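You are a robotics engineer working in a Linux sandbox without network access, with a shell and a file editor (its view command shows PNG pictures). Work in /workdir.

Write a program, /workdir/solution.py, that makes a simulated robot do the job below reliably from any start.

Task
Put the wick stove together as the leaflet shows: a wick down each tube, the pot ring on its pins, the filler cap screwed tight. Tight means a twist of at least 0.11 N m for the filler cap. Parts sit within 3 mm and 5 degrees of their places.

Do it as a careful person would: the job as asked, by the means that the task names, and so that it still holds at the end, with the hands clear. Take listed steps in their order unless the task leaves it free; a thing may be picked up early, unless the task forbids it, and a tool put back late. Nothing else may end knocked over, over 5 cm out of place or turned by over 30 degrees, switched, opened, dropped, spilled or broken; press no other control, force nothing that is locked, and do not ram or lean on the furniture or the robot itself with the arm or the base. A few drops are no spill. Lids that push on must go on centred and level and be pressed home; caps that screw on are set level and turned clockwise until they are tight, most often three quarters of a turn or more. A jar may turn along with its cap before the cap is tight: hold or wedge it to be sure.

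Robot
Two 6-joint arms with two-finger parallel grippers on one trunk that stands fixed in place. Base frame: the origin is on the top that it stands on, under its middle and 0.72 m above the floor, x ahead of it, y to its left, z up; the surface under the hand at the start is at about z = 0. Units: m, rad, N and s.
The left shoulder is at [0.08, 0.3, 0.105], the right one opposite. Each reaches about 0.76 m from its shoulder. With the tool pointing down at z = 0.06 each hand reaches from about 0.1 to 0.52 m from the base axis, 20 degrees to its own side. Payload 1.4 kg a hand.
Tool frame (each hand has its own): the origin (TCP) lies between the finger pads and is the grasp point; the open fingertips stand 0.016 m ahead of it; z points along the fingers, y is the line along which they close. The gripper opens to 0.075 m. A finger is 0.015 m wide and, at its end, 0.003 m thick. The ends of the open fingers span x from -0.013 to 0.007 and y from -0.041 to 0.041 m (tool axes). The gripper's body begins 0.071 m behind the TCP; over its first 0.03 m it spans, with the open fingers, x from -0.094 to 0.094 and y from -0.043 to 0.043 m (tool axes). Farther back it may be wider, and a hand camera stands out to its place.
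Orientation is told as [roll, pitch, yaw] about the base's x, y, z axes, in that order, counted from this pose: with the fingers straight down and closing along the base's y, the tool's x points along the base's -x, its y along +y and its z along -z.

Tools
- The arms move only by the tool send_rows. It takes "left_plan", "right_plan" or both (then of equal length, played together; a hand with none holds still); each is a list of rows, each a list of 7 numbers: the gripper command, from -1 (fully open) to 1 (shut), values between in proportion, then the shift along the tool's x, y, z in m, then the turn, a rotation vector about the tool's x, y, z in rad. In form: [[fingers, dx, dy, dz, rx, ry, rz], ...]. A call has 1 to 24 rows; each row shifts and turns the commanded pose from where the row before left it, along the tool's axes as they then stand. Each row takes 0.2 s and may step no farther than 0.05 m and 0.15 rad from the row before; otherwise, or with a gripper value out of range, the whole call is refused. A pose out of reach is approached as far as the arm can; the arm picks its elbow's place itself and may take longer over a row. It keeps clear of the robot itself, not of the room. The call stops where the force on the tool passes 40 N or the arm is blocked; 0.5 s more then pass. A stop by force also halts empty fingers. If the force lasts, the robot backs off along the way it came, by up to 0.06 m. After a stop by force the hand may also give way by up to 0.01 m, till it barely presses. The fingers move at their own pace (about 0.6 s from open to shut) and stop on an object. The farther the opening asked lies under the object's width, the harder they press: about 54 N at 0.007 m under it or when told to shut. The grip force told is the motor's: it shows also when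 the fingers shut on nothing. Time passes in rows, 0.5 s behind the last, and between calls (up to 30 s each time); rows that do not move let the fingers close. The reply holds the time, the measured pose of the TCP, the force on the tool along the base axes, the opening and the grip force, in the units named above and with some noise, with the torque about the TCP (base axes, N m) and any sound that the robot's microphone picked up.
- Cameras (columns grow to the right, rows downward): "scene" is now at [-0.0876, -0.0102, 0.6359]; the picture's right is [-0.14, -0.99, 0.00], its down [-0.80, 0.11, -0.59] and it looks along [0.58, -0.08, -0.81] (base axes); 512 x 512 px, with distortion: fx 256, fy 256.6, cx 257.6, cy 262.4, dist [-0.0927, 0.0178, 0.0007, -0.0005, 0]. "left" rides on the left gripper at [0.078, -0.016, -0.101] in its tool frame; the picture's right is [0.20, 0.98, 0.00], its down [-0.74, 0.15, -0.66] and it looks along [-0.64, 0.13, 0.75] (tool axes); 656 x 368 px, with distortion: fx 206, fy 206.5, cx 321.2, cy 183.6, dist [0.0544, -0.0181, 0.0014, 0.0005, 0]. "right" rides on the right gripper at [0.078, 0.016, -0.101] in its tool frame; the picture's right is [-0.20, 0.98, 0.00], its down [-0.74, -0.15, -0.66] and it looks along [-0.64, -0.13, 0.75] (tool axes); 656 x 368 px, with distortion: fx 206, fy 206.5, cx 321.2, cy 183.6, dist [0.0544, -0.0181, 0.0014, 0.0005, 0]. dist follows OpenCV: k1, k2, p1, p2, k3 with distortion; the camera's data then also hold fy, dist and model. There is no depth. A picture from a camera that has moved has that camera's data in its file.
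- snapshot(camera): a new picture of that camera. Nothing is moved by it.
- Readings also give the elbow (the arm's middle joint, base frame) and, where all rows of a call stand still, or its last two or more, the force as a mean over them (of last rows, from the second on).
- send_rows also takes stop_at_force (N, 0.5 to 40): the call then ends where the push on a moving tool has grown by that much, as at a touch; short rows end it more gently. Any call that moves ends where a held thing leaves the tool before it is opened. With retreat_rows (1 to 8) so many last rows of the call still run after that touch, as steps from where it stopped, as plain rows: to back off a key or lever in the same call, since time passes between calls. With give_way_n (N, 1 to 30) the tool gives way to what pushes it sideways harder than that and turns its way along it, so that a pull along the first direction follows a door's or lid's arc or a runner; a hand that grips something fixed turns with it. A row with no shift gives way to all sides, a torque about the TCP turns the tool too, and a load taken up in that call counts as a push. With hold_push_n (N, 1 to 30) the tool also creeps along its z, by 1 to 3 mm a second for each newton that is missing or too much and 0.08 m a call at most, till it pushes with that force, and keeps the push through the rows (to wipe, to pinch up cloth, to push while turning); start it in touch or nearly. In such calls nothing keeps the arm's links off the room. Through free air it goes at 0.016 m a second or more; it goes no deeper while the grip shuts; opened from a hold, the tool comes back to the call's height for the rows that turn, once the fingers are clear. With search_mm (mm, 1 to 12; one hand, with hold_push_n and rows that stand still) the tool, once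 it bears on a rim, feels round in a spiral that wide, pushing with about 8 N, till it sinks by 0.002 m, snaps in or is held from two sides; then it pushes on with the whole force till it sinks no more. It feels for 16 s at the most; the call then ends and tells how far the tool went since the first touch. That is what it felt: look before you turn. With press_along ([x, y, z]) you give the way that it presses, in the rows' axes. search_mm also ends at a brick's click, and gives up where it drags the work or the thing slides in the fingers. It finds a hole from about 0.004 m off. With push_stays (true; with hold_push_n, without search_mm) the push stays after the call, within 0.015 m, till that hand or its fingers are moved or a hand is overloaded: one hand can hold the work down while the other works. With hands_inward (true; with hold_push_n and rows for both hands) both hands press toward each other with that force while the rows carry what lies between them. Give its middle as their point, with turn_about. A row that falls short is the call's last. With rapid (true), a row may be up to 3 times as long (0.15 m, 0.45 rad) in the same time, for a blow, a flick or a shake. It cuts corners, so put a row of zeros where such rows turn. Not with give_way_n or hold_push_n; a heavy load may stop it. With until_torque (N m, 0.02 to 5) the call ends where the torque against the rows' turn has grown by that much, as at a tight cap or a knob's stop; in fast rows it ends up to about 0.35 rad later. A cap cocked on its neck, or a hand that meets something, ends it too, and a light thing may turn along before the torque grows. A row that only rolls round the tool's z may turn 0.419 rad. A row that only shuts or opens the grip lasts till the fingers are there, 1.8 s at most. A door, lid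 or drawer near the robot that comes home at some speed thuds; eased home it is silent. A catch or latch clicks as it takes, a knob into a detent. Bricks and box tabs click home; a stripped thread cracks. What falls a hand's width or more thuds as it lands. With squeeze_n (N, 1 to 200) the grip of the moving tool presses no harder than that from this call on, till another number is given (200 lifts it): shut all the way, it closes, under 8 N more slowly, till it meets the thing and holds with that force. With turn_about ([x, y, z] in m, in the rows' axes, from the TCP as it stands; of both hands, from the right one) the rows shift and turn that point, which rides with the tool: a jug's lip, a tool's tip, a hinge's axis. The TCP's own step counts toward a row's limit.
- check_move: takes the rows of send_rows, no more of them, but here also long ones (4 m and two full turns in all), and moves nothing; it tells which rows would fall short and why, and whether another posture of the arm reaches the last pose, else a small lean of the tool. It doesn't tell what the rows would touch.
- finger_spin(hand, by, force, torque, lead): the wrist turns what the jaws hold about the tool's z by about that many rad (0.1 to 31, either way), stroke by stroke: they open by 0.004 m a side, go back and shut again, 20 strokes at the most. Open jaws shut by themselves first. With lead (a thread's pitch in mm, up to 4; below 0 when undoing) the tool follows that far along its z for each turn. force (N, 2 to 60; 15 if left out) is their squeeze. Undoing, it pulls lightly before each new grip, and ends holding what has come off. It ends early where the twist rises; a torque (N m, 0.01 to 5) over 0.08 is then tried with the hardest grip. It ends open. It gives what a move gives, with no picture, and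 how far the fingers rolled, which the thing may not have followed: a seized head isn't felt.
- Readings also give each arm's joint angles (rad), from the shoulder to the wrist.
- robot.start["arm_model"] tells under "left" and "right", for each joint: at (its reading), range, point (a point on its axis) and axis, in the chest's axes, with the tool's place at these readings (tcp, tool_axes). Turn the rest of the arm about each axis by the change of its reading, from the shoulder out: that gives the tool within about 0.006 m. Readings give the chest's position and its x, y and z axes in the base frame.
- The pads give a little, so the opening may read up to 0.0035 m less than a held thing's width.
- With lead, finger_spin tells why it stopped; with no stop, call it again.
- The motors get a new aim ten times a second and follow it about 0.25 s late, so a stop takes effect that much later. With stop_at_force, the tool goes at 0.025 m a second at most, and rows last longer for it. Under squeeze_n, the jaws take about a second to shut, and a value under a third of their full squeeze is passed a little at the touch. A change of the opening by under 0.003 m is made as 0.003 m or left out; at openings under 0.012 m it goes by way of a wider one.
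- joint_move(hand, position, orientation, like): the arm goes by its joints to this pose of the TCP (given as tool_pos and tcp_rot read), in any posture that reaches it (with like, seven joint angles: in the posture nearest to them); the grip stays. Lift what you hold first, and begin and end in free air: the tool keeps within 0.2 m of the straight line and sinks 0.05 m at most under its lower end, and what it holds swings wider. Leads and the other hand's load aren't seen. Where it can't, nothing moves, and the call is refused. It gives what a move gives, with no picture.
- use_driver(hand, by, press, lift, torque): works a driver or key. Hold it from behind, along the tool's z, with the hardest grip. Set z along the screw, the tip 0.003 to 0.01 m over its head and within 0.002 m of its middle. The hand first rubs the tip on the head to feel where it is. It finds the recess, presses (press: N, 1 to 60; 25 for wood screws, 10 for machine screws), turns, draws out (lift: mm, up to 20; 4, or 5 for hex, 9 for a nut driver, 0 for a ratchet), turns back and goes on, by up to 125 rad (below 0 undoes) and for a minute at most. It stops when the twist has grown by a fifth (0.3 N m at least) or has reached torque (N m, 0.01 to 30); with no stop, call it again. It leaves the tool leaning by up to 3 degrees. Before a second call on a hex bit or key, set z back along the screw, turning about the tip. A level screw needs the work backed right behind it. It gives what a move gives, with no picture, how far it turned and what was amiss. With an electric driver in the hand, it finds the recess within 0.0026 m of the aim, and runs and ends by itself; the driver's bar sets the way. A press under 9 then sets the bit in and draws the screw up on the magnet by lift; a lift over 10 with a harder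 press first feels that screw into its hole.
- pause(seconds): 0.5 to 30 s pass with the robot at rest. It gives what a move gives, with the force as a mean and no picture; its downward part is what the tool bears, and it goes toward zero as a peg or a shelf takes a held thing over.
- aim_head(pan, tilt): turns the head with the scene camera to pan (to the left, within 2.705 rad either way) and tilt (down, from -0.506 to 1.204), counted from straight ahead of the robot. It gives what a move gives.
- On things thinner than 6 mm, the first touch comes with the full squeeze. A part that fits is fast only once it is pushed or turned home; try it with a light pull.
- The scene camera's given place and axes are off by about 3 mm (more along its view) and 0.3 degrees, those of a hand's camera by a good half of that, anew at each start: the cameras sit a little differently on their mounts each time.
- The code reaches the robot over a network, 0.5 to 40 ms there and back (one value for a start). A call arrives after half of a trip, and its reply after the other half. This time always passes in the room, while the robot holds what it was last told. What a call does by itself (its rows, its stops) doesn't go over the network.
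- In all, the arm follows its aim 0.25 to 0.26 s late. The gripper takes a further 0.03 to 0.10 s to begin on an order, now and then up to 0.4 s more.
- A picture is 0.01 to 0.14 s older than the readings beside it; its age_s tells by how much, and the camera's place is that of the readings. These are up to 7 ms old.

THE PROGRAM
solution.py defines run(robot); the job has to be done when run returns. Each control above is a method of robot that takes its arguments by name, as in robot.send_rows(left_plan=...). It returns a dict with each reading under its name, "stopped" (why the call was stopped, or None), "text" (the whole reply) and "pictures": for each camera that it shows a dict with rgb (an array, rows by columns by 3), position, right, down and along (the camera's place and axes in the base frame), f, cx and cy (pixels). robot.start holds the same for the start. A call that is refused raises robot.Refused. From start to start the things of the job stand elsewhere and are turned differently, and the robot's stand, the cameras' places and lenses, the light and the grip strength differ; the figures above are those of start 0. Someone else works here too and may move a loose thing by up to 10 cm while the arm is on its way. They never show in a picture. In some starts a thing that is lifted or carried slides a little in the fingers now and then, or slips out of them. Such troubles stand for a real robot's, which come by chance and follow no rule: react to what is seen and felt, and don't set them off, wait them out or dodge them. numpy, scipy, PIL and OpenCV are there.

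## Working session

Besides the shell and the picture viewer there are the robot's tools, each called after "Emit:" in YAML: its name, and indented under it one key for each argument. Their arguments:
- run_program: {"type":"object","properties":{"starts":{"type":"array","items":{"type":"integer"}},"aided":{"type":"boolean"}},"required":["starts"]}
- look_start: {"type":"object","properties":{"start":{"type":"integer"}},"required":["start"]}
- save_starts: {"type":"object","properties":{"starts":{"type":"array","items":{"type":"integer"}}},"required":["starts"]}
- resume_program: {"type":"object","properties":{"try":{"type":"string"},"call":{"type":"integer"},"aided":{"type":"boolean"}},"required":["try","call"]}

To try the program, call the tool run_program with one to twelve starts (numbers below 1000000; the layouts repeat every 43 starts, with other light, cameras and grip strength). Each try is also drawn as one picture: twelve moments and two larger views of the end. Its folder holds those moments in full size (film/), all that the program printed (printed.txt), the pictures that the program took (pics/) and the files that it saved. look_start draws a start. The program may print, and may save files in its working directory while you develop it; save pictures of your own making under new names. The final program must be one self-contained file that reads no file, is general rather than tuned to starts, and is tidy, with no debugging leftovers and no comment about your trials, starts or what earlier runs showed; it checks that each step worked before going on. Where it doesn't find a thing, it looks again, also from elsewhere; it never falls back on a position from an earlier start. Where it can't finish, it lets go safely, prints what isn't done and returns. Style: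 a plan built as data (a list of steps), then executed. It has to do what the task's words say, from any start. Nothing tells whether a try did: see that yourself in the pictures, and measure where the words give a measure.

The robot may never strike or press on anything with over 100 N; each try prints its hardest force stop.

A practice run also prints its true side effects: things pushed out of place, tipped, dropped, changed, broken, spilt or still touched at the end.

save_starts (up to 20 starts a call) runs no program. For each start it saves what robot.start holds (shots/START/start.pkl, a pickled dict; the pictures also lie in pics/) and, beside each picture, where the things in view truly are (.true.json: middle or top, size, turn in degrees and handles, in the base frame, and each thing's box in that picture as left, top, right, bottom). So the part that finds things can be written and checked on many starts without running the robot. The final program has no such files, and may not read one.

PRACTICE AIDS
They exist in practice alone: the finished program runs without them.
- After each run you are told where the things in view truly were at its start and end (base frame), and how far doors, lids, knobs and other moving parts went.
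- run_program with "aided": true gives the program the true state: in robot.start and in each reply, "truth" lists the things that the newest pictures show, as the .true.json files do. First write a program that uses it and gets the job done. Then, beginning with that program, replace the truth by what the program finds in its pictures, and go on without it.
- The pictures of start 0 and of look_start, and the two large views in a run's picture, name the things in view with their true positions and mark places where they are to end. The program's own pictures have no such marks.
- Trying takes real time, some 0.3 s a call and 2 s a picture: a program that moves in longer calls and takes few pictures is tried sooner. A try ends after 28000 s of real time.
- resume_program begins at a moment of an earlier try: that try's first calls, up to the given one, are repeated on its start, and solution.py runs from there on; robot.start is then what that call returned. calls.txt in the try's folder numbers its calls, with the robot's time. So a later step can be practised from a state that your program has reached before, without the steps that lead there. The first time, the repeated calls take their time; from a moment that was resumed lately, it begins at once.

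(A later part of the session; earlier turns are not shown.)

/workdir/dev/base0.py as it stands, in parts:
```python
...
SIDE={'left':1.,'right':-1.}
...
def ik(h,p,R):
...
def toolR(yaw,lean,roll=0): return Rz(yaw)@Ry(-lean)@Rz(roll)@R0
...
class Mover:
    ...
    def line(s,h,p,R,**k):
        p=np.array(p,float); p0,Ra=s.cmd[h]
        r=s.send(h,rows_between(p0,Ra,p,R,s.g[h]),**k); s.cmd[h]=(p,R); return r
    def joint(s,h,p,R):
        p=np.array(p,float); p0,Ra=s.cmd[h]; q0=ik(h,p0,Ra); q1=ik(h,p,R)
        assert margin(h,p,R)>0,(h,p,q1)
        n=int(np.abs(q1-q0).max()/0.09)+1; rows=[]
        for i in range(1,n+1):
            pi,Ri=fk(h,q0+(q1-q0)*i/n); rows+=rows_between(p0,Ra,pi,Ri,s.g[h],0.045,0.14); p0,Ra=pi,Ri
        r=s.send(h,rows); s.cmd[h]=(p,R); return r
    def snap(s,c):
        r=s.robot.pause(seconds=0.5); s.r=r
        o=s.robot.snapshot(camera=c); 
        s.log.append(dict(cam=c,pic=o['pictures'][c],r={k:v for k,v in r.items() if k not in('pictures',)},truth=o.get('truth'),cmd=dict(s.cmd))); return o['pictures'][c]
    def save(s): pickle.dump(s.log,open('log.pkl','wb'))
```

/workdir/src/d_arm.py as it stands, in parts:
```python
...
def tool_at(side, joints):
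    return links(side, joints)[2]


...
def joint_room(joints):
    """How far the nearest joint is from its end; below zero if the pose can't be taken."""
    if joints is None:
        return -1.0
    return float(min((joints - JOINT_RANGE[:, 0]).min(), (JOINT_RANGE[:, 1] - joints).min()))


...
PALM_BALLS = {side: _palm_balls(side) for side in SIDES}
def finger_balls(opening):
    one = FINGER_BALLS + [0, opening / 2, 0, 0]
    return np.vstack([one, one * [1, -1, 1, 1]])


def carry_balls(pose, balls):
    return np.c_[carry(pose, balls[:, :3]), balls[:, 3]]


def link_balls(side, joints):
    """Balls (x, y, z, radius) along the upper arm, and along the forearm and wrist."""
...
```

View /workdir/start0/pics/000_scene.png

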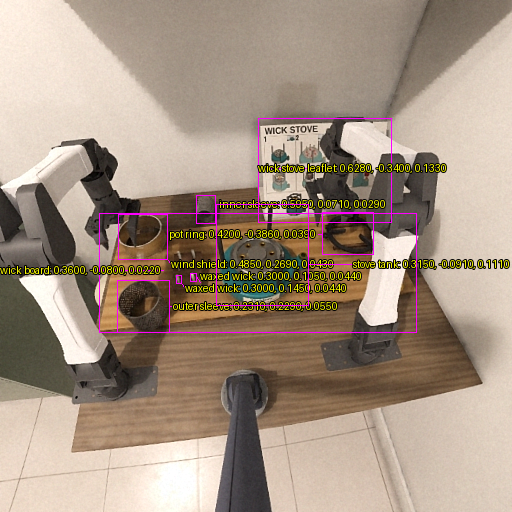

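```bash
cd /workdir; cat dev/ba.py dev/ml.py dev/vis0.py; cat shots/4/pics/*scene*.true.json | head -60; ls shots/4 shots/4/pics
```

```text
from core0 import *
L=pickle.load(open('runs/006_start4/log.pkl','rb'))
G0=dict(tube=0.038,mouth=0.0065,plate=0.091,plate_r=0.070,under=0.085,post=0.09,post_r=0.006,post_top=0.179,pin_r=0.003,tank_r=0.1015,tank_z0=0.002,tank_z1=0.046,neck=0.128,spout_r=0.015,spout_top=0.06,neck_r=0.011,neck_top=0.069,bore=0.007,boss_r=0.023,boss_z=0.098,wick_z=0.058,wick_r=0.0035,pin_top=0.192,tip_r=0.002)
names=list(G0)
def model(eye,g):
    E=[];T=[]
    for a in np.arange(30,360,60)*DEG: E.append(rim(g['tube']*heading(a)+g['plate']*UP,g['mouth'],12,HOLE))
    for a in np.array([90,-30,-150])*DEG:
        c=g['post']*heading(a); E+=[flanks(eye,c,g['post_r'],0.065,g['post_top'],16,DARK),rim_outline(eye,c+g['post_top']*UP,g['post_r'],12,DARK,1),flanks(eye,c,g['pin_r'],0.183,0.188,3,ANY),rim_outline(eye,c+g['pin_top']*UP,g['tip_r'],8,ANY,1)]
        T+=[(c[0],c[1],0,g['post_r'],0.05,g['post_top']),(c[0],c[1],0,g['pin_r'],g['post_top'],0.190)]
    E+=[rim_outline(eye,g['plate']*UP,g['plate_r'],60,GREY,1),rim_outline(eye,g['under']*UP,g['plate_r'],60,GREY,-1)]
    E+=[rim_outline(eye,g['tank_z1']*UP,g['tank_r'],60,TEAL,1),rim_outline(eye,g['tank_z0']*UP,g['tank_r'],60,TEAL,-1),flanks(eye,[0,0],g['tank_r'],0.008,0.045,6,TEAL)]
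    c=np.array([0,-g['neck'],0])
    E+=[flanks(eye,c,g['spout_r'],0.035,g['spout_top'],5,TEAL),rim_outline(eye,c+g['neck_top']*UP,g['neck_r'],16,BRASS,1),flanks(eye,c,g['neck_r'],g['spout_top'],g['neck_top'],2,BRASS),rim(c+g['neck_top']*UP,g['bore'],12,DARK)]
    E+=[rim(g['boss_z']*UP,g['boss_r'],30,ANY)]
    T+=[(0,0,0,g['tank_r'],0,g['tank_z1']),(0,0,0,g['plate_r'],g['under'],g['plate']),(0,0,0,g['boss_r']+0.002,0.09,g['boss_z']),(0,0,0.052,0.06,0.09,0.099),(0,c[1],0,g['spout_r'],0.03,g['spout_top']),(0,c[1],0,g['neck_r'],0.03,g['neck_top'])]
    for x in (0.30,0.34,0.38):
        for y in (0.295,0.255):
            c=np.array([x-0.315,y-0.08,0]); E+=[flanks(eye,c,g['wick_r'],0.034,0.054,3,PALE),rim_outline(eye,c+g['wick_z']*UP,g['wick_r']-0.0003,8,PALE,1)]
    return np.vstack(E),T
STOVE=pose_of(None,[0.315,0.08,0.015])
def fingers(i):
    im=np.zeros((368,656),np.uint8); P=np.array([[258,132],[120,245],[120,368],[490,368],[490,290],[378,150],[358,160],[355,270],[240,280],[268,140]])
    if L[i]['cam']=='right': P=P*[-1,1]+[643,0]
    cv2.fillPoly(im,[P.astype(np.int32)],1); return cv2.dilate(im,np.ones((9,9),np.uint8))
idx=[0,1,2,3,4,5,6,7,8,9,10,27,28,29,30,31,32,34,35,36,37,50,51,52,53]
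idx=idx[:17]
pics={i:Picture(L[i]['pic']) for i in idx}; cams={}
def visible(i,cam,g):
    T=inverse(cam)@STOVE; eye=inverse(T)[:3,3]; E,tubes=model(eye,g); uv,n,ok=image_edges(pics[i],T,E)
    ok&=(E[:,10]>0)&~hidden(E[:,:3],eye,tubes); q=np.clip(np.rint(uv).astype(int),0,[655,367]); ok&=fingers(i)[q[:,1],q[:,0]]==0
    return E,uv,n,ok
for i in idx:
    cam=pics[i].told; E,uv,n,ok=visible(i,cam,G0)
    x=coarse(pics[i],lambda x:inverse(nudged(cam,x))@STOVE,E[ok],np.array([.008]*3+[.04]*3)); cams[i]=nudged(cam,x)
g=dict(G0)
for it,(reach,sig) in enumerate([(8,3),(6,2),(5,1.5),(4,1),(3,0.7),(3,0.6),(3,0.5),(3,0.5)]):
    nv=len(idx); n_=6*nv+len(names); A=np.zeros((n_,n_)); b=np.zeros(n_); rs=[]
    for k,i in enumerate(idx):
        E,uv,n,ok=visible(i,cams[i],g); uv,n=uv[ok],n[ok]; pos,st=pics[i].marks(uv,n,E[ok,9].astype(int),reach)
        w=st*np.exp(-pos**2/2/(1.5*sig)**2); j=w.argmax(1); r=pos[np.arange(len(j)),j]; w=w.max(1); rs.append(r[w>0.2])
        J=np.zeros((len(r),n_)); eye=(inverse(STOVE)@cams[i])[:3,3]
        for a in range(6): J[:,6*k+a]=((pics[i].pixels(carry(inverse(nudged(cams[i],np.eye(6)[a]*1e-5))@STOVE,E[ok,:3]))-uv)*n).sum(1)/1e-5
        for a,nm in enumerate(names):
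            E2,_=model(eye,{**g,nm:g[nm]+1e-5}); J[:,6*nv+a]=((pics[i].pixels(carry(inverse(cams[i])@STOVE,E2[ok,:3]))-uv)*n).sum(1)/1e-5
        A+=J.T@(J*w[:,None])/0.25; b+=J.T@(w*r)/0.25
    pri=np.r_[np.tile([.02]*3+[.1]*3,nv),[0.003 if it>1 else 0.001]*len(names)]
    pri[6*nv+names.index('wick_z')]=1e-6; pri[6*nv+names.index('post')]=1e-6
    A+=np.diag(1/pri**2); x=np.linalg.solve(A,b)
    for k,i in enumerate(idx): cams[i]=nudged(cams[i],x[6*k:6*k+6])
    for a,nm in enumerate(names): g[nm]+=x[6*nv+a]
    rs=np.concatenate(rs); print(it,len(rs),rs.std())
sd=np.sqrt(np.diag(np.linalg.inv(A)))
print({k:f'{v*1000:.2f}+-{sd[6*nv+a]*1000:.2f}' for a,(k,v) in enumerate(g.items())})
for i in idx: d=gap(pics[i].told,cams[i]); print(i,(d[:3]*1000).round(1),(d[3:]/DEG).round(2))
pickle.dump((g,cams),open('dev/ba.pkl','wb'))
ims=[]
for i in [0,3,7,9,28,31]:
    E,uv,n,ok=visible(i,cams[i],g); ims.append(draw(pics[i],uv[ok],2,(130,0,530,230)))
tile(ims,2)

def sweep(rs,zs,centre=(0,0),n=72):
    acc=np.zeros((len(zs),len(rs))); cnt=0
    for i in idx:
        T=inverse(cams[i])@STOVE; p=pics[i]; lg=np.log(p.rgb+8)
        gx=cv2.Sobel(lg,5,1,0);gy=cv2.Sobel(lg,5,0,1); m=np.minimum(np.sqrt((gx**2+gy**2).sum(-1)),3)*(fingers(i)==0)
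        for a in np.arange(n)*2*np.pi/n:
            X=np.r_[centre,0]+rs[None,:,None]*heading(a)+zs[:,None,None]*UP; uv=p.pixels(carry(T,X)).astype(np.float32)
            acc+=cv2.remap(m,uv[...,0],uv[...,1],cv2.INTER_LINEAR)
    acc=(acc-acc.min())/(acc.max()-acc.min()); im=cv2.cvtColor((acc[::-1]**1.5*255).astype(np.uint8),cv2.COLOR_GRAY2RGB); im=cv2.resize(im,None,fx=4,fy=4)
    for r in np.arange(np.ceil(rs[0]/0.005),rs[-1]/0.005)*0.005: u=int((r-rs[0])/(rs[1]-rs[0])*4+2); im[::5,u]=(255,0,0); cv2.putText(im,f'{r*1000:.0f}',(u,12),0,0.45,(255,255,0))
    for z in np.arange(np.ceil(zs[0]/0.005),zs[-1]/0.005)*0.005: u=int((zs[-1]-z)/(zs[1]-zs[0])*4+2); im[u,::5]=(255,0,0); cv2.putText(im,f'{z*1000:.0f}',(0,u),0,0.45,(255,255,0))
    return im
a=sweep(np.arange(0.015,0.08,0.0002),np.arange(0.078,0.108,0.0002))
b=sweep(np.arange(0.0,0.02,0.0002),np.arange(0.05,0.08,0.0002),(0,-g['neck']),24)
c=sweep(np.arange(0.0,0.012,0.0002),np.arange(0.078,0.108,0.0002),g['tube']*heading(150*DEG)[:2],24)
d=sweep(np.arange(0.0,0.012,0.0002),np.arange(0.17,0.2,0.0002),0.09*heading(210*DEG)[:2],24)
tile([a,np.hstack([b,c,d])],1)
import pickle,sys
from PIL import Image, ImageDraw
def show(L,idx,out='view/a.png',cols=2,scale=1.2,crop=None):
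    ims=[]
    for i in idx:
        im=Image.fromarray(L[i]['pic']['rgb'])
        if crop: im=im.crop(crop)
        im=im.resize((int(im.width*scale),int(im.height*scale)),Image.BICUBIC); ImageDraw.Draw(im).text((3,3),str(i),fill=(255,255,0)); ims.append(im)
    w=max(i.width for i in ims);h=max(i.height for i in ims)
    W=Image.new('RGB',(w*cols,h*((len(ims)+cols-1)//cols)))
    for k,i in enumerate(ims): W.paste(i,((k%cols)*w,(k//cols)*h))
    W.save(out)
if __name__=='__main__':
    L=pickle.load(open(sys.argv[1]+'/log.pkl','rb'))
    show(L,eval(sys.argv[2]),cols=int(sys.argv[3]),scale=float(sys.argv[4]),crop=eval(sys.argv[5]) if len(sys.argv)>5 else None)
import sys; sys.path.insert(0,'/workdir/dev')
from base0 import *
from scipy.optimize import least_squares
from scipy import ndimage as ndi
from PIL import Image
np.set_printoptions(precision=4,suppress=True,linewidth=200)
class Cam:
    def __init__(s,P):
        s.rgb=P['rgb']; s.R=np.c_[P['right'],P['down'],P['along']]; s.R=Rot.from_matrix(s.R).as_matrix(); s.t=np.array(P['position'],float)
        s.R0,s.t0=s.R.copy(),s.t.copy()
        s.K=np.array([[P['f'],0,P['cx']],[0,P['fy'],P['cy']],[0,0,1.]]); s.d=np.array(P['dist'],float)
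    def proj(s,X,R=None,t=None):
        R=s.R if R is None else R; t=s.t if t is None else t
        c=(np.asarray(X,float)-t)@R; x=c[...,0]/c[...,2]; y=c[...,1]/c[...,2]; r2=x*x+y*y; k1,k2,p1,p2,_=s.d
        k=1+k1*r2+k2*r2*r2
        return np.stack([s.K[0,0]*(x*k+2*p1*x*y+p2*(r2+2*x*x))+s.K[0,2],s.K[1,1]*(y*k+p1*(r2+2*y*y)+2*p2*x*y)+s.K[1,2]],-1)
    def ray(s,uv):
        n=cv2.undistortPointsIter(np.asarray(uv,float).reshape(-1,1,2),s.K,s.d,None,None,(3,30,1e-9)).reshape(-1,2)
        d=np.c_[n,np.ones(len(n))]@s.R.T; return d/np.linalg.norm(d,axis=1,keepdims=True)
    def onz(s,uv,z):
        d=s.ray(uv); return s.t+d*((z-s.t[2])/d[:,2])[:,None]
def circ(c,r,n=60):
    a=np.arange(n)*2*np.pi/n; return np.asarray(c)+r*np.c_[np.cos(a),np.sin(a),0*a]
def draw(cam,pts,scale=4,crop=None,col=(255,0,255)):
    x0,y0,x1,y1=crop or (0,0,cam.rgb.shape[1],cam.rgb.shape[0])
    im=cv2.resize(np.ascontiguousarray(cam.rgb[y0:y1,x0:x1]),None,fx=scale,fy=scale,interpolation=cv2.INTER_CUBIC)
    for uv in pts:
        u=(np.asarray(uv)-[x0,y0]+0.5)*scale-0.5
        if np.abs(u).max()<1e4: cv2.circle(im,(int(round(u[0])),int(round(u[1]))),1,col,-1)
    return im
def tile(ims,cols,out='view/a.png'):
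    h=max(i.shape[0] for i in ims);w=max(i.shape[1] for i in ims); W=np.zeros((h*((len(ims)+cols-1)//cols),w*cols,3),np.uint8)
    for k,i in enumerate(ims): W[(k//cols)*h:(k//cols)*h+i.shape[0],(k%cols)*w:(k%cols)*w+i.shape[1]]=i
    Image.fromarray(W).save(out)
def mouths(rgb):
    f=cv2.GaussianBlur(rgb.astype(np.float32),(0,0),0.6); B=f[...,2]
    bg=cv2.morphologyEx(B,cv2.MORPH_CLOSE,cv2.getStructuringElement(cv2.MORPH_ELLIPSE,(27,27)))
    m=B<0.55*bg; lab,n=ndi.label(m); out=[]
    for k,sl in enumerate(ndi.find_objects(lab)):
        mm=lab[sl]==k+1; a=mm.sum()
        if a<20 or a>500: continue
        px=f[sl][mm]; yel=((px[:,0]>1.8*px[:,2]+10)&(px[:,1]>1.4*px[:,2]+6)).mean(); dark=(px[:,0]<0.35*bg[sl][mm]).mean()
        if yel<0.25 or dark<0.03: continue
        y,x=np.nonzero(mm); w=np.linalg.eigvalsh(np.cov(x,y))
        if a/(4*np.pi*np.sqrt(w[0]*w[1]))<0.85: continue
        out.append([x.mean()+sl[1].start,y.mean()+sl[0].start,a])
    return np.array(out).reshape(-1,3)
{"time_s": 0.0, "things": [{"name": "waxed wick", "centre": [0.3, 0.295, 0.044], "size": [0.008, 0.008, 0.058], "yaw": -90.0, "tilt": 0, "foot_top_z": [0.015, 0.073]}, {"name": "waxed wick", "centre": [0.34, 0.295, 0.044], "size": [0.008, 0.008, 0.058], "yaw": -90.0, "tilt": 0, "foot_top_z": [0.015, 0.073]}, {"name": "waxed wick", "centre": [0.38, 0.295, 0.044], "size": [0.008, 0.008, 0.058], "yaw": -90.0, "tilt": 0, "foot_top_z": [0.015, 0.073]}, {"name": "waxed wick", "centre": [0.3, 0.255, 0.044], "size": [0.008, 0.008, 0.058], "yaw": -90.0, "tilt": 0, "foot_top_z": [0.015, 0.073]}, {"name": "waxed wick", "centre": [0.34, 0.255, 0.044], "size": [0.008, 0.008, 0.058], "yaw": -90.0, "tilt": 0, "foot_top_z": [0.015, 0.073]}, {"name": "waxed wick", "centre": [0.38, 0.255, 0.044], "size": [0.008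, 0.008, 0.058], "yaw": -90.0, "tilt": 0, "foot_top_z": [0.015, 0.073]}, {"name": "inner sleeve", "centre": [0.496, 0.229, 0.053], "size": [0.059, 0.059, 0.075], "yaw": 21.0, "tilt": 0, "foot_top_z": [0.015, 0.09], "box": [209, 181, 230, 209]}, {"name": "outer sleeve", "centre": [0.274, 0.387, 0.055], "size": [0.102, 0.102, 0.08], "yaw": -179.0, "tilt": 0, "foot_top_z": [0.015, 0.095], "box": [147, 219, 172, 262]}, {"name": "wind shield", "centre": [0.542, 0.406, 0.04], "size": [0.134, 0.134, 0.055], "yaw": -2.0, "tilt": 11, "foot_top_z": [-0.001, 0.08], "box": [155, 172, 196, 202]}, {"name": "flame spreader", "centre": [0.199, -0.176, 0.028], "size": [0.062, 0.062, 0.025], "yaw": -128.0, "tilt": 0, "foot_top_z": [0.015, 0.04], "box": [328, 284, 351, 305]}, {"name": "pot ring", "centre": [0.42, -0.236, 0.039], "size": [0.182, 0.175, 0.024], "yaw": -90.0, "tilt": 0, "foot_top_z": [0.027, 0.051], "box": [328, 213, 386, 259]}, {"name": "filler cap", "centre": [0.295, -0.297, 0.024], "size": [0.031, 0.03, 0.017], "yaw": -68.0, "tilt": 0, "foot_top_z": [0.015, 0.032], "box": [373, 264, 386, 276]}, {"name": "wick board", "centre": [0.36, 0.07, 0.022], "size": [0.88, 0.33, 0.043], "yaw": -90.0, "tilt": 0, "foot_top_z": [0.0, 0.043], "box": [111, 192, 407, 307]}, {"name": "stove tank", "centre": [0.315, 0.059, 0.111], "size": [0.245, 0.204, 0.192], "yaw": -90.0, "tilt": 0, "foot_top_z": [0.015, 0.207], "box": [215, 185, 304, 278]}, {"name": "wick stove leaflet", "centre": [0.628, -0.19, 0.133], "size": [0.42, 0.193, 0.265], "yaw": -90.0, "tilt": 0, "foot_top_z": [0.0, 0.265], "box": [280, 109, 423, 219]}]}shots/4:
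pics
start.pkl

shots/4/pics:
000_left.json
000_left.png
000_left.true.json
000_right.json
000_right.png
000_right.true.json
000_scene.json
000_scene.png
000_scene.true.json
```

```bash
cd /workdir; python3 dev/ml.py runs/006_start4 "[0,7,11,15,19,23]" 2 1.2; cp view/a.png view/b.png;  python3 dev/ml.py runs/006_start4 "[27,38,41,42,46,50]" 2 1.2
```

```text
(no output)
```

View /workdir/view/b.png

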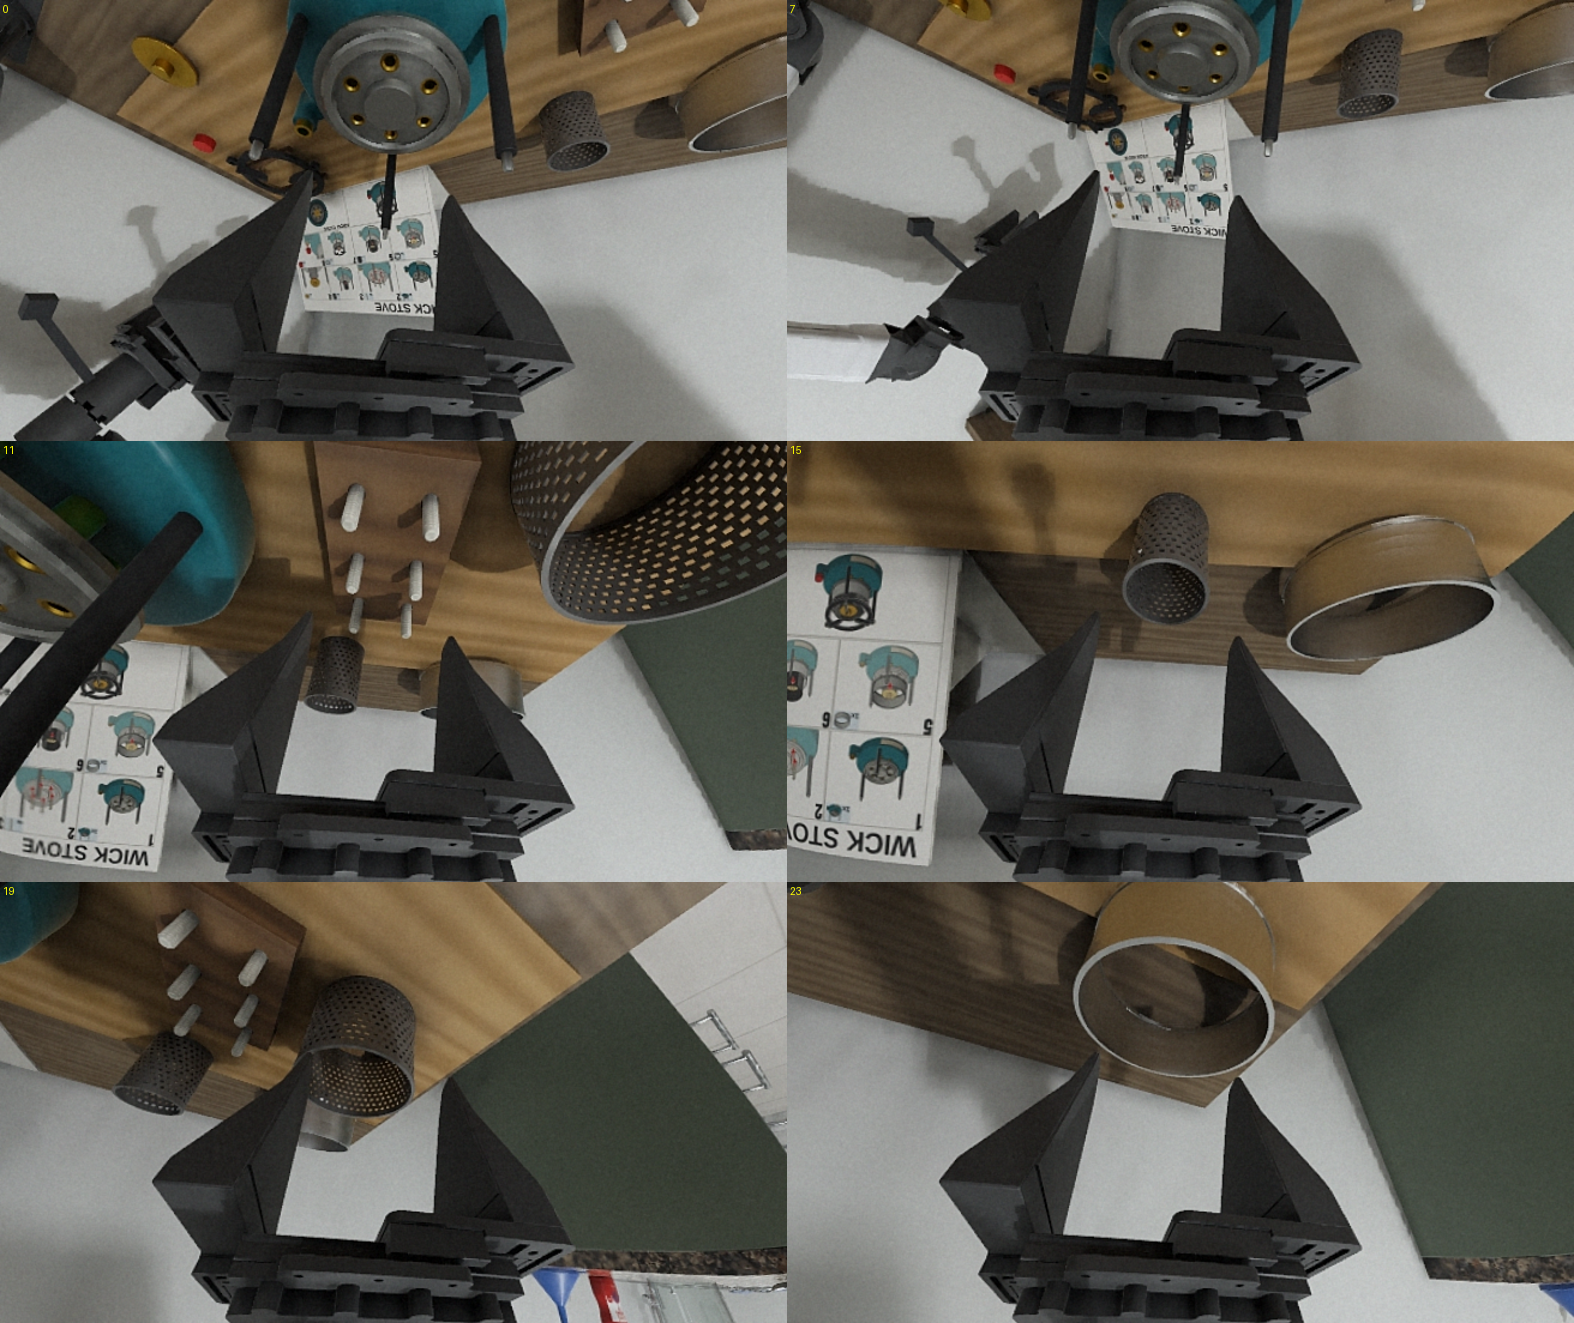

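View /workdir/view/a.png

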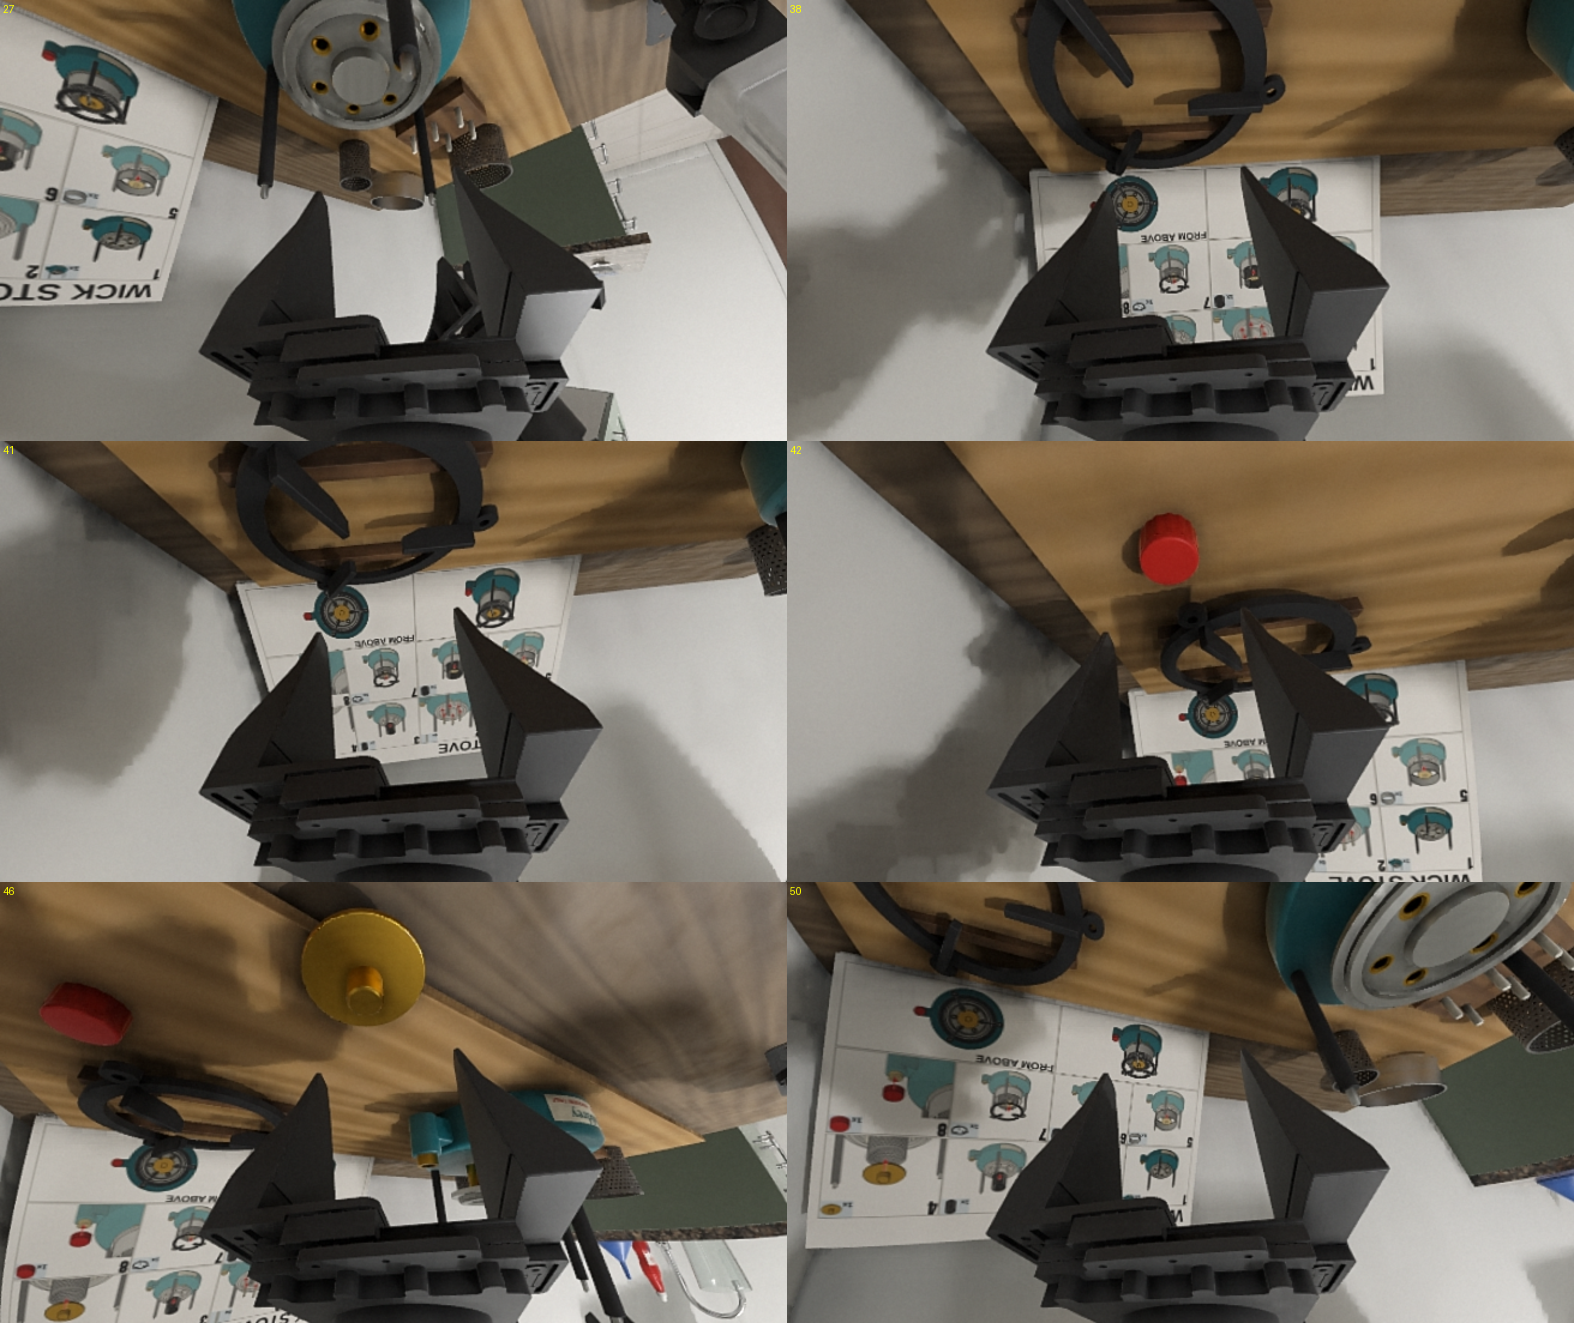

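```bash
cd /workdir; cat > dev/exp.py <<'EOF'
def look_pose(h,X,D,yaw,lean,roll,ang=0.33,sid=0.0):
    R=toolR(yaw,lean,roll); C=np.array([0.078,-0.016*SIDE[h],-0.101])
    d=np.array([-np.sin(ang),0.08*SIDE[h]+sid,np.cos(ang)])
    return np.array(X)-R@(C+D*d),R
def safe(h,q,tank):
    if joint_room(q)<0.03: return False
    T=tool_at(h,q); b=np.vstack([carry_balls(T,np.vstack([finger_balls(0.075),PALM_BALLS[h]])),link_balls(h,q)[1]])
    near=np.hypot(*(b[:,:2]-tank[:2]).T)<0.15+b[:,3]
    if ((b[:,2]-b[:,3])<np.where(near,0.235,0.135)).any(): return False
    b=np.vstack([b,link_balls(h,q)[0][2:]])
    if (b[:,1]-b[:,3]).min()<tank[1]-0.49 or (b[:,0]+b[:,3]).max()>tank[0]+0.22: return False
    if (np.hypot(b[:,0],b[:,1])-b[:,3]).min()<0.1: return False
    if (b[:,1]*SIDE[h]-b[:,3]).min()<-0.17: return False
    return True
def run(robot):
    m=Mover(robot); rng=np.random.default_rng(1)
    tank=np.array([o for o in robot.start['truth'] if o['name']=='stove tank'][0]['centre'])+[0,0.021,0]
    for h in SIDE:
        m.line(h,m.cmd[h][0]+[0,0,0.05],toolR(0,0.3)); m.joint(h,[0.36,0.32*SIDE[h],0.27],toolR(0,0.65))
    m.snap('scene')
    for h in SIDE:
        b=np.arctan2(tank[1]-0.3*SIDE[h],tank[0]-0.06); n=0; home=(np.array([0.36,0.32*SIDE[h],0.27]),toolR(0,0.65))
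        def go(p,R):
            q0=ik(h,*m.cmd[h]); q1=ik(h,p,R)
            if q1 is None or not all(safe(h,q0+(q1-q0)*s,tank) for s in np.linspace(1,0.15,10)): return False
            m.joint(h,p,R); return True
        for k in range(20000):
            p,R=look_pose(h,[tank[0],tank[1],0.12],rng.uniform(0.2,0.33),b+rng.uniform(-1.3,1.3),rng.uniform(-0.1,1.1),rng.uniform(-2,2),rng.uniform(0.28,0.42),rng.uniform(-0.6,0.6))
            if go(p,R):
                m.snap(h); n+=1
                if n==26: break
        p,R=look_pose(h,[tank[0],tank[1],0.13],0.235,b,0.5,0)
        print('base',h,go(p,R)); p,R=m.cmd[h]; m.snap(h)
        for ax in range(3):
            for d in [1,1,2,2,-1,-1,-2,-2,-2,2]:
                p=p+np.eye(3)[ax]*d*0.001; m.line(h,p,R); m.snap(h)
        m.joint(h,*home)
    m.save()
EOF
cat src/a_geometry.py src/d_arm.py dev/base0.py dev/exp.py > solution.py; python3 -c "import solution"
```

```text
(no output)
```

Emit:
run_program:
  starts: [3,5,7]
  aided: true

```text
start 3: the program ran to its end; ended at 349 s after 353 calls; force stops 0; side effects: none; picture: runs/009_start3/film.png
truly, at the start (base frame, m): waxed wick middle [0.3, 0.195, 0.044], turned -90.0 degrees; waxed wick middle [0.34, 0.195, 0.044], turned -90.0 degrees; waxed wick middle [0.38, 0.195, 0.044], turned -90.0 degrees; waxed wick middle [0.3, 0.155, 0.044], turned -90.0 degrees; waxed wick middle [0.34, 0.155, 0.044], turned -90.0 degrees; waxed wick middle [0.38, 0.155, 0.044], turned -90.0 degrees; inner sleeve middle [0.522, 0.166, 0.053], turned -168.0 degrees; outer sleeve middle [0.203, 0.351, 0.055], turned 36.0 degrees; wind shield middle [0.452, 0.345, 0.043], turned -105.0 degrees; flame spreader middle [0.204, -0.363, 0.028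], turned 59.0 degrees; pot ring middle [0.42, -0.336, 0.039], turned -90.0 degrees; filler cap middle [0.295, -0.246, 0.024], turned -96.0 degrees; wick stove leaflet middle [0.628, -0.29, 0.133], turned -90.0 degrees; stove tank middle [0.315, -0.041, 0.111], turned -90.0 degrees; wick board middle [0.36, -0.03, 0.022], turned -90.0 degrees
truly, at the end (base frame, m): waxed wick middle [0.3, 0.195, 0.044], turned -90.0 degrees; waxed wick middle [0.34, 0.195, 0.044], turned -90.0 degrees; waxed wick middle [0.38, 0.195, 0.044], turned -90.0 degrees; waxed wick middle [0.3, 0.155, 0.044], turned -90.0 degrees; waxed wick middle [0.34, 0.155, 0.044], turned -90.0 degrees; waxed wick middle [0.38, 0.155, 0.044], turned -90.0 degrees; inner sleeve middle [0.522, 0.166, 0.053], turned -168.0 degrees; outer sleeve middle [0.203, 0.351, 0.055], turned 36.0 degrees; wind shield middle [0.452, 0.345, 0.043], turned -105.0 degrees; flame spreader middle [0.204, -0.363, 0.028], turned 59.0 degrees; pot ring middle [0.42, -0.336, 0.039], turned -90.0 degrees; filler cap middle [0.295, -0.246, 0.024], turned -96.0 degrees; wick stove leaflet middle [0.628, -0.29, 0.133], turned -90.0 degrees; stove tank middle [0.315, -0.041, 0.111], turned -90.0 degrees; wick board middle [0.36, -0.03, 0.022], turned -90.0 degrees
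base left False
base right False

start 5: the program ran to its end; ended at 341 s after 353 calls; force stops 0; side effects: none; picture: runs/009_start5/film.png
truly, at the start (base frame, m): waxed wick middle [0.34, 0.195, 0.044], turned -90.0 degrees; waxed wick middle [0.38, 0.195, 0.044], turned -90.0 degrees; waxed wick middle [0.3, 0.155, 0.044], turned -90.0 degrees; waxed wick middle [0.34, 0.155, 0.044], turned -90.0 degrees; waxed wick middle [0.38, 0.155, 0.044], turned -90.0 degrees; inner sleeve middle [0.513, 0.058, 0.053], turned -40.0 degrees; outer sleeve middle [0.203, 0.187, 0.055], turned 54.0 degrees; wind shield middle [0.489, 0.289, 0.043], turned 57.0 degrees; flame spreader middle [0.237, -0.277, 0.028], turned -143.0 degrees; pot ring middle [0.42, -0.336, 0.039], turned -90.0 degrees; filler cap middle [0.277, -0.438, 0.024], turned 162.0 degrees; wick stove leaflet middle [0.633, -0.273, 0.133], turned -90.0 degrees; stove tank middle [0.315, -0.041, 0.111], turned -90.0 degrees; wick board middle [0.36, -0.03, 0.022], turned -90.0 degrees
truly, at the end (base frame, m): waxed wick middle [0.3, 0.195, 0.044], turned -90.0 degrees; waxed wick middle [0.34, 0.195, 0.044], turned -90.0 degrees; waxed wick middle [0.38, 0.195, 0.044], turned -90.0 degrees; waxed wick middle [0.3, 0.155, 0.044], turned -90.0 degrees; waxed wick middle [0.34, 0.155, 0.044], turned -90.0 degrees; waxed wick middle [0.38, 0.155, 0.044], turned -90.0 degrees; inner sleeve middle [0.513, 0.058, 0.053], turned -40.0 degrees; outer sleeve middle [0.203, 0.187, 0.055], turned 54.0 degrees; wind shield middle [0.489, 0.289, 0.043], turned 57.0 degrees; flame spreader middle [0.237, -0.277, 0.028], turned -143.0 degrees; pot ring middle [0.42, -0.336, 0.039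], turned -90.0 degrees; filler cap middle [0.277, -0.438, 0.024], turned 162.0 degrees; wick stove leaflet middle [0.633, -0.273, 0.133], turned -90.0 degrees; stove tank middle [0.315, -0.041, 0.111], turned -90.0 degrees; wick board middle [0.36, -0.03, 0.022], turned -90.0 degrees
base left False
base right False

start 7: the program ran to its end; ended at 365 s after 354 calls; force stops 0; side effects: none; picture: runs/009_start7/film.png
truly, at the start (base frame, m): waxed wick middle [0.3, 0.295, 0.044], turned -90.0 degrees; waxed wick middle [0.34, 0.295, 0.044], turned -90.0 degrees; waxed wick middle [0.38, 0.295, 0.044], turned -90.0 degrees; waxed wick middle [0.3, 0.255, 0.044], turned -90.0 degrees; waxed wick middle [0.34, 0.255, 0.044], turned -90.0 degrees; waxed wick middle [0.38, 0.255, 0.044], turned -90.0 degrees; inner sleeve middle [0.481, 0.074, 0.053], turned -57.0 degrees; outer sleeve middle [0.25, 0.452, 0.055], turned -99.0 degrees; wind shield middle [0.489, 0.453, 0.043], turned 144.0 degrees; flame spreader middle [0.201, -0.212, 0.028], turned -154.0 degrees; pot ring middle [0.42, -0.236, 0.039], turned -90.0 degrees; filler cap middle [0.222, -0.347, 0.024], turned -65.0 degrees; wick board middle [0.36, 0.07, 0.022], turned -90.0 degrees; stove tank middle [0.315, 0.059, 0.111], turned -90.0 degrees; wick stove leaflet middle [0.628, -0.19, 0.133], turned -90.0 degrees
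truly, at the end (base frame, m): waxed wick middle [0.3, 0.295, 0.044], turned -90.0 degrees; waxed wick middle [0.34, 0.295, 0.044], turned -90.0 degrees; waxed wick middle [0.38, 0.295, 0.044], turned -90.0 degrees; waxed wick middle [0.3, 0.255, 0.044], turned -90.0 degrees; waxed wick middle [0.34, 0.255, 0.044], turned -90.0 degrees; waxed wick middle [0.38, 0.255, 0.044], turned -90.0 degrees; inner sleeve middle [0.481, 0.074, 0.053], turned -57.0 degrees; outer sleeve middle [0.25, 0.452, 0.055], turned -99.0 degrees; wind shield middle [0.489, 0.453, 0.043], turned 144.0 degrees; flame spreader middle [0.201, -0.212, 0.028], turned -154.0 degrees; pot ring middle [0.42, -0.236, 0.039], turned -90.0 degrees; filler cap middle [0.222, -0.347, 0.024], turned -65.0 degrees; stove tank middle [0.315, 0.059, 0.111], turned -90.0 degrees; wick stove leaflet middle [0.628, -0.19, 0.133], turned -90.0 degrees; wick board middle [0.36, 0.07, 0.022], turned -90.0 degrees
base left False
base right False
```

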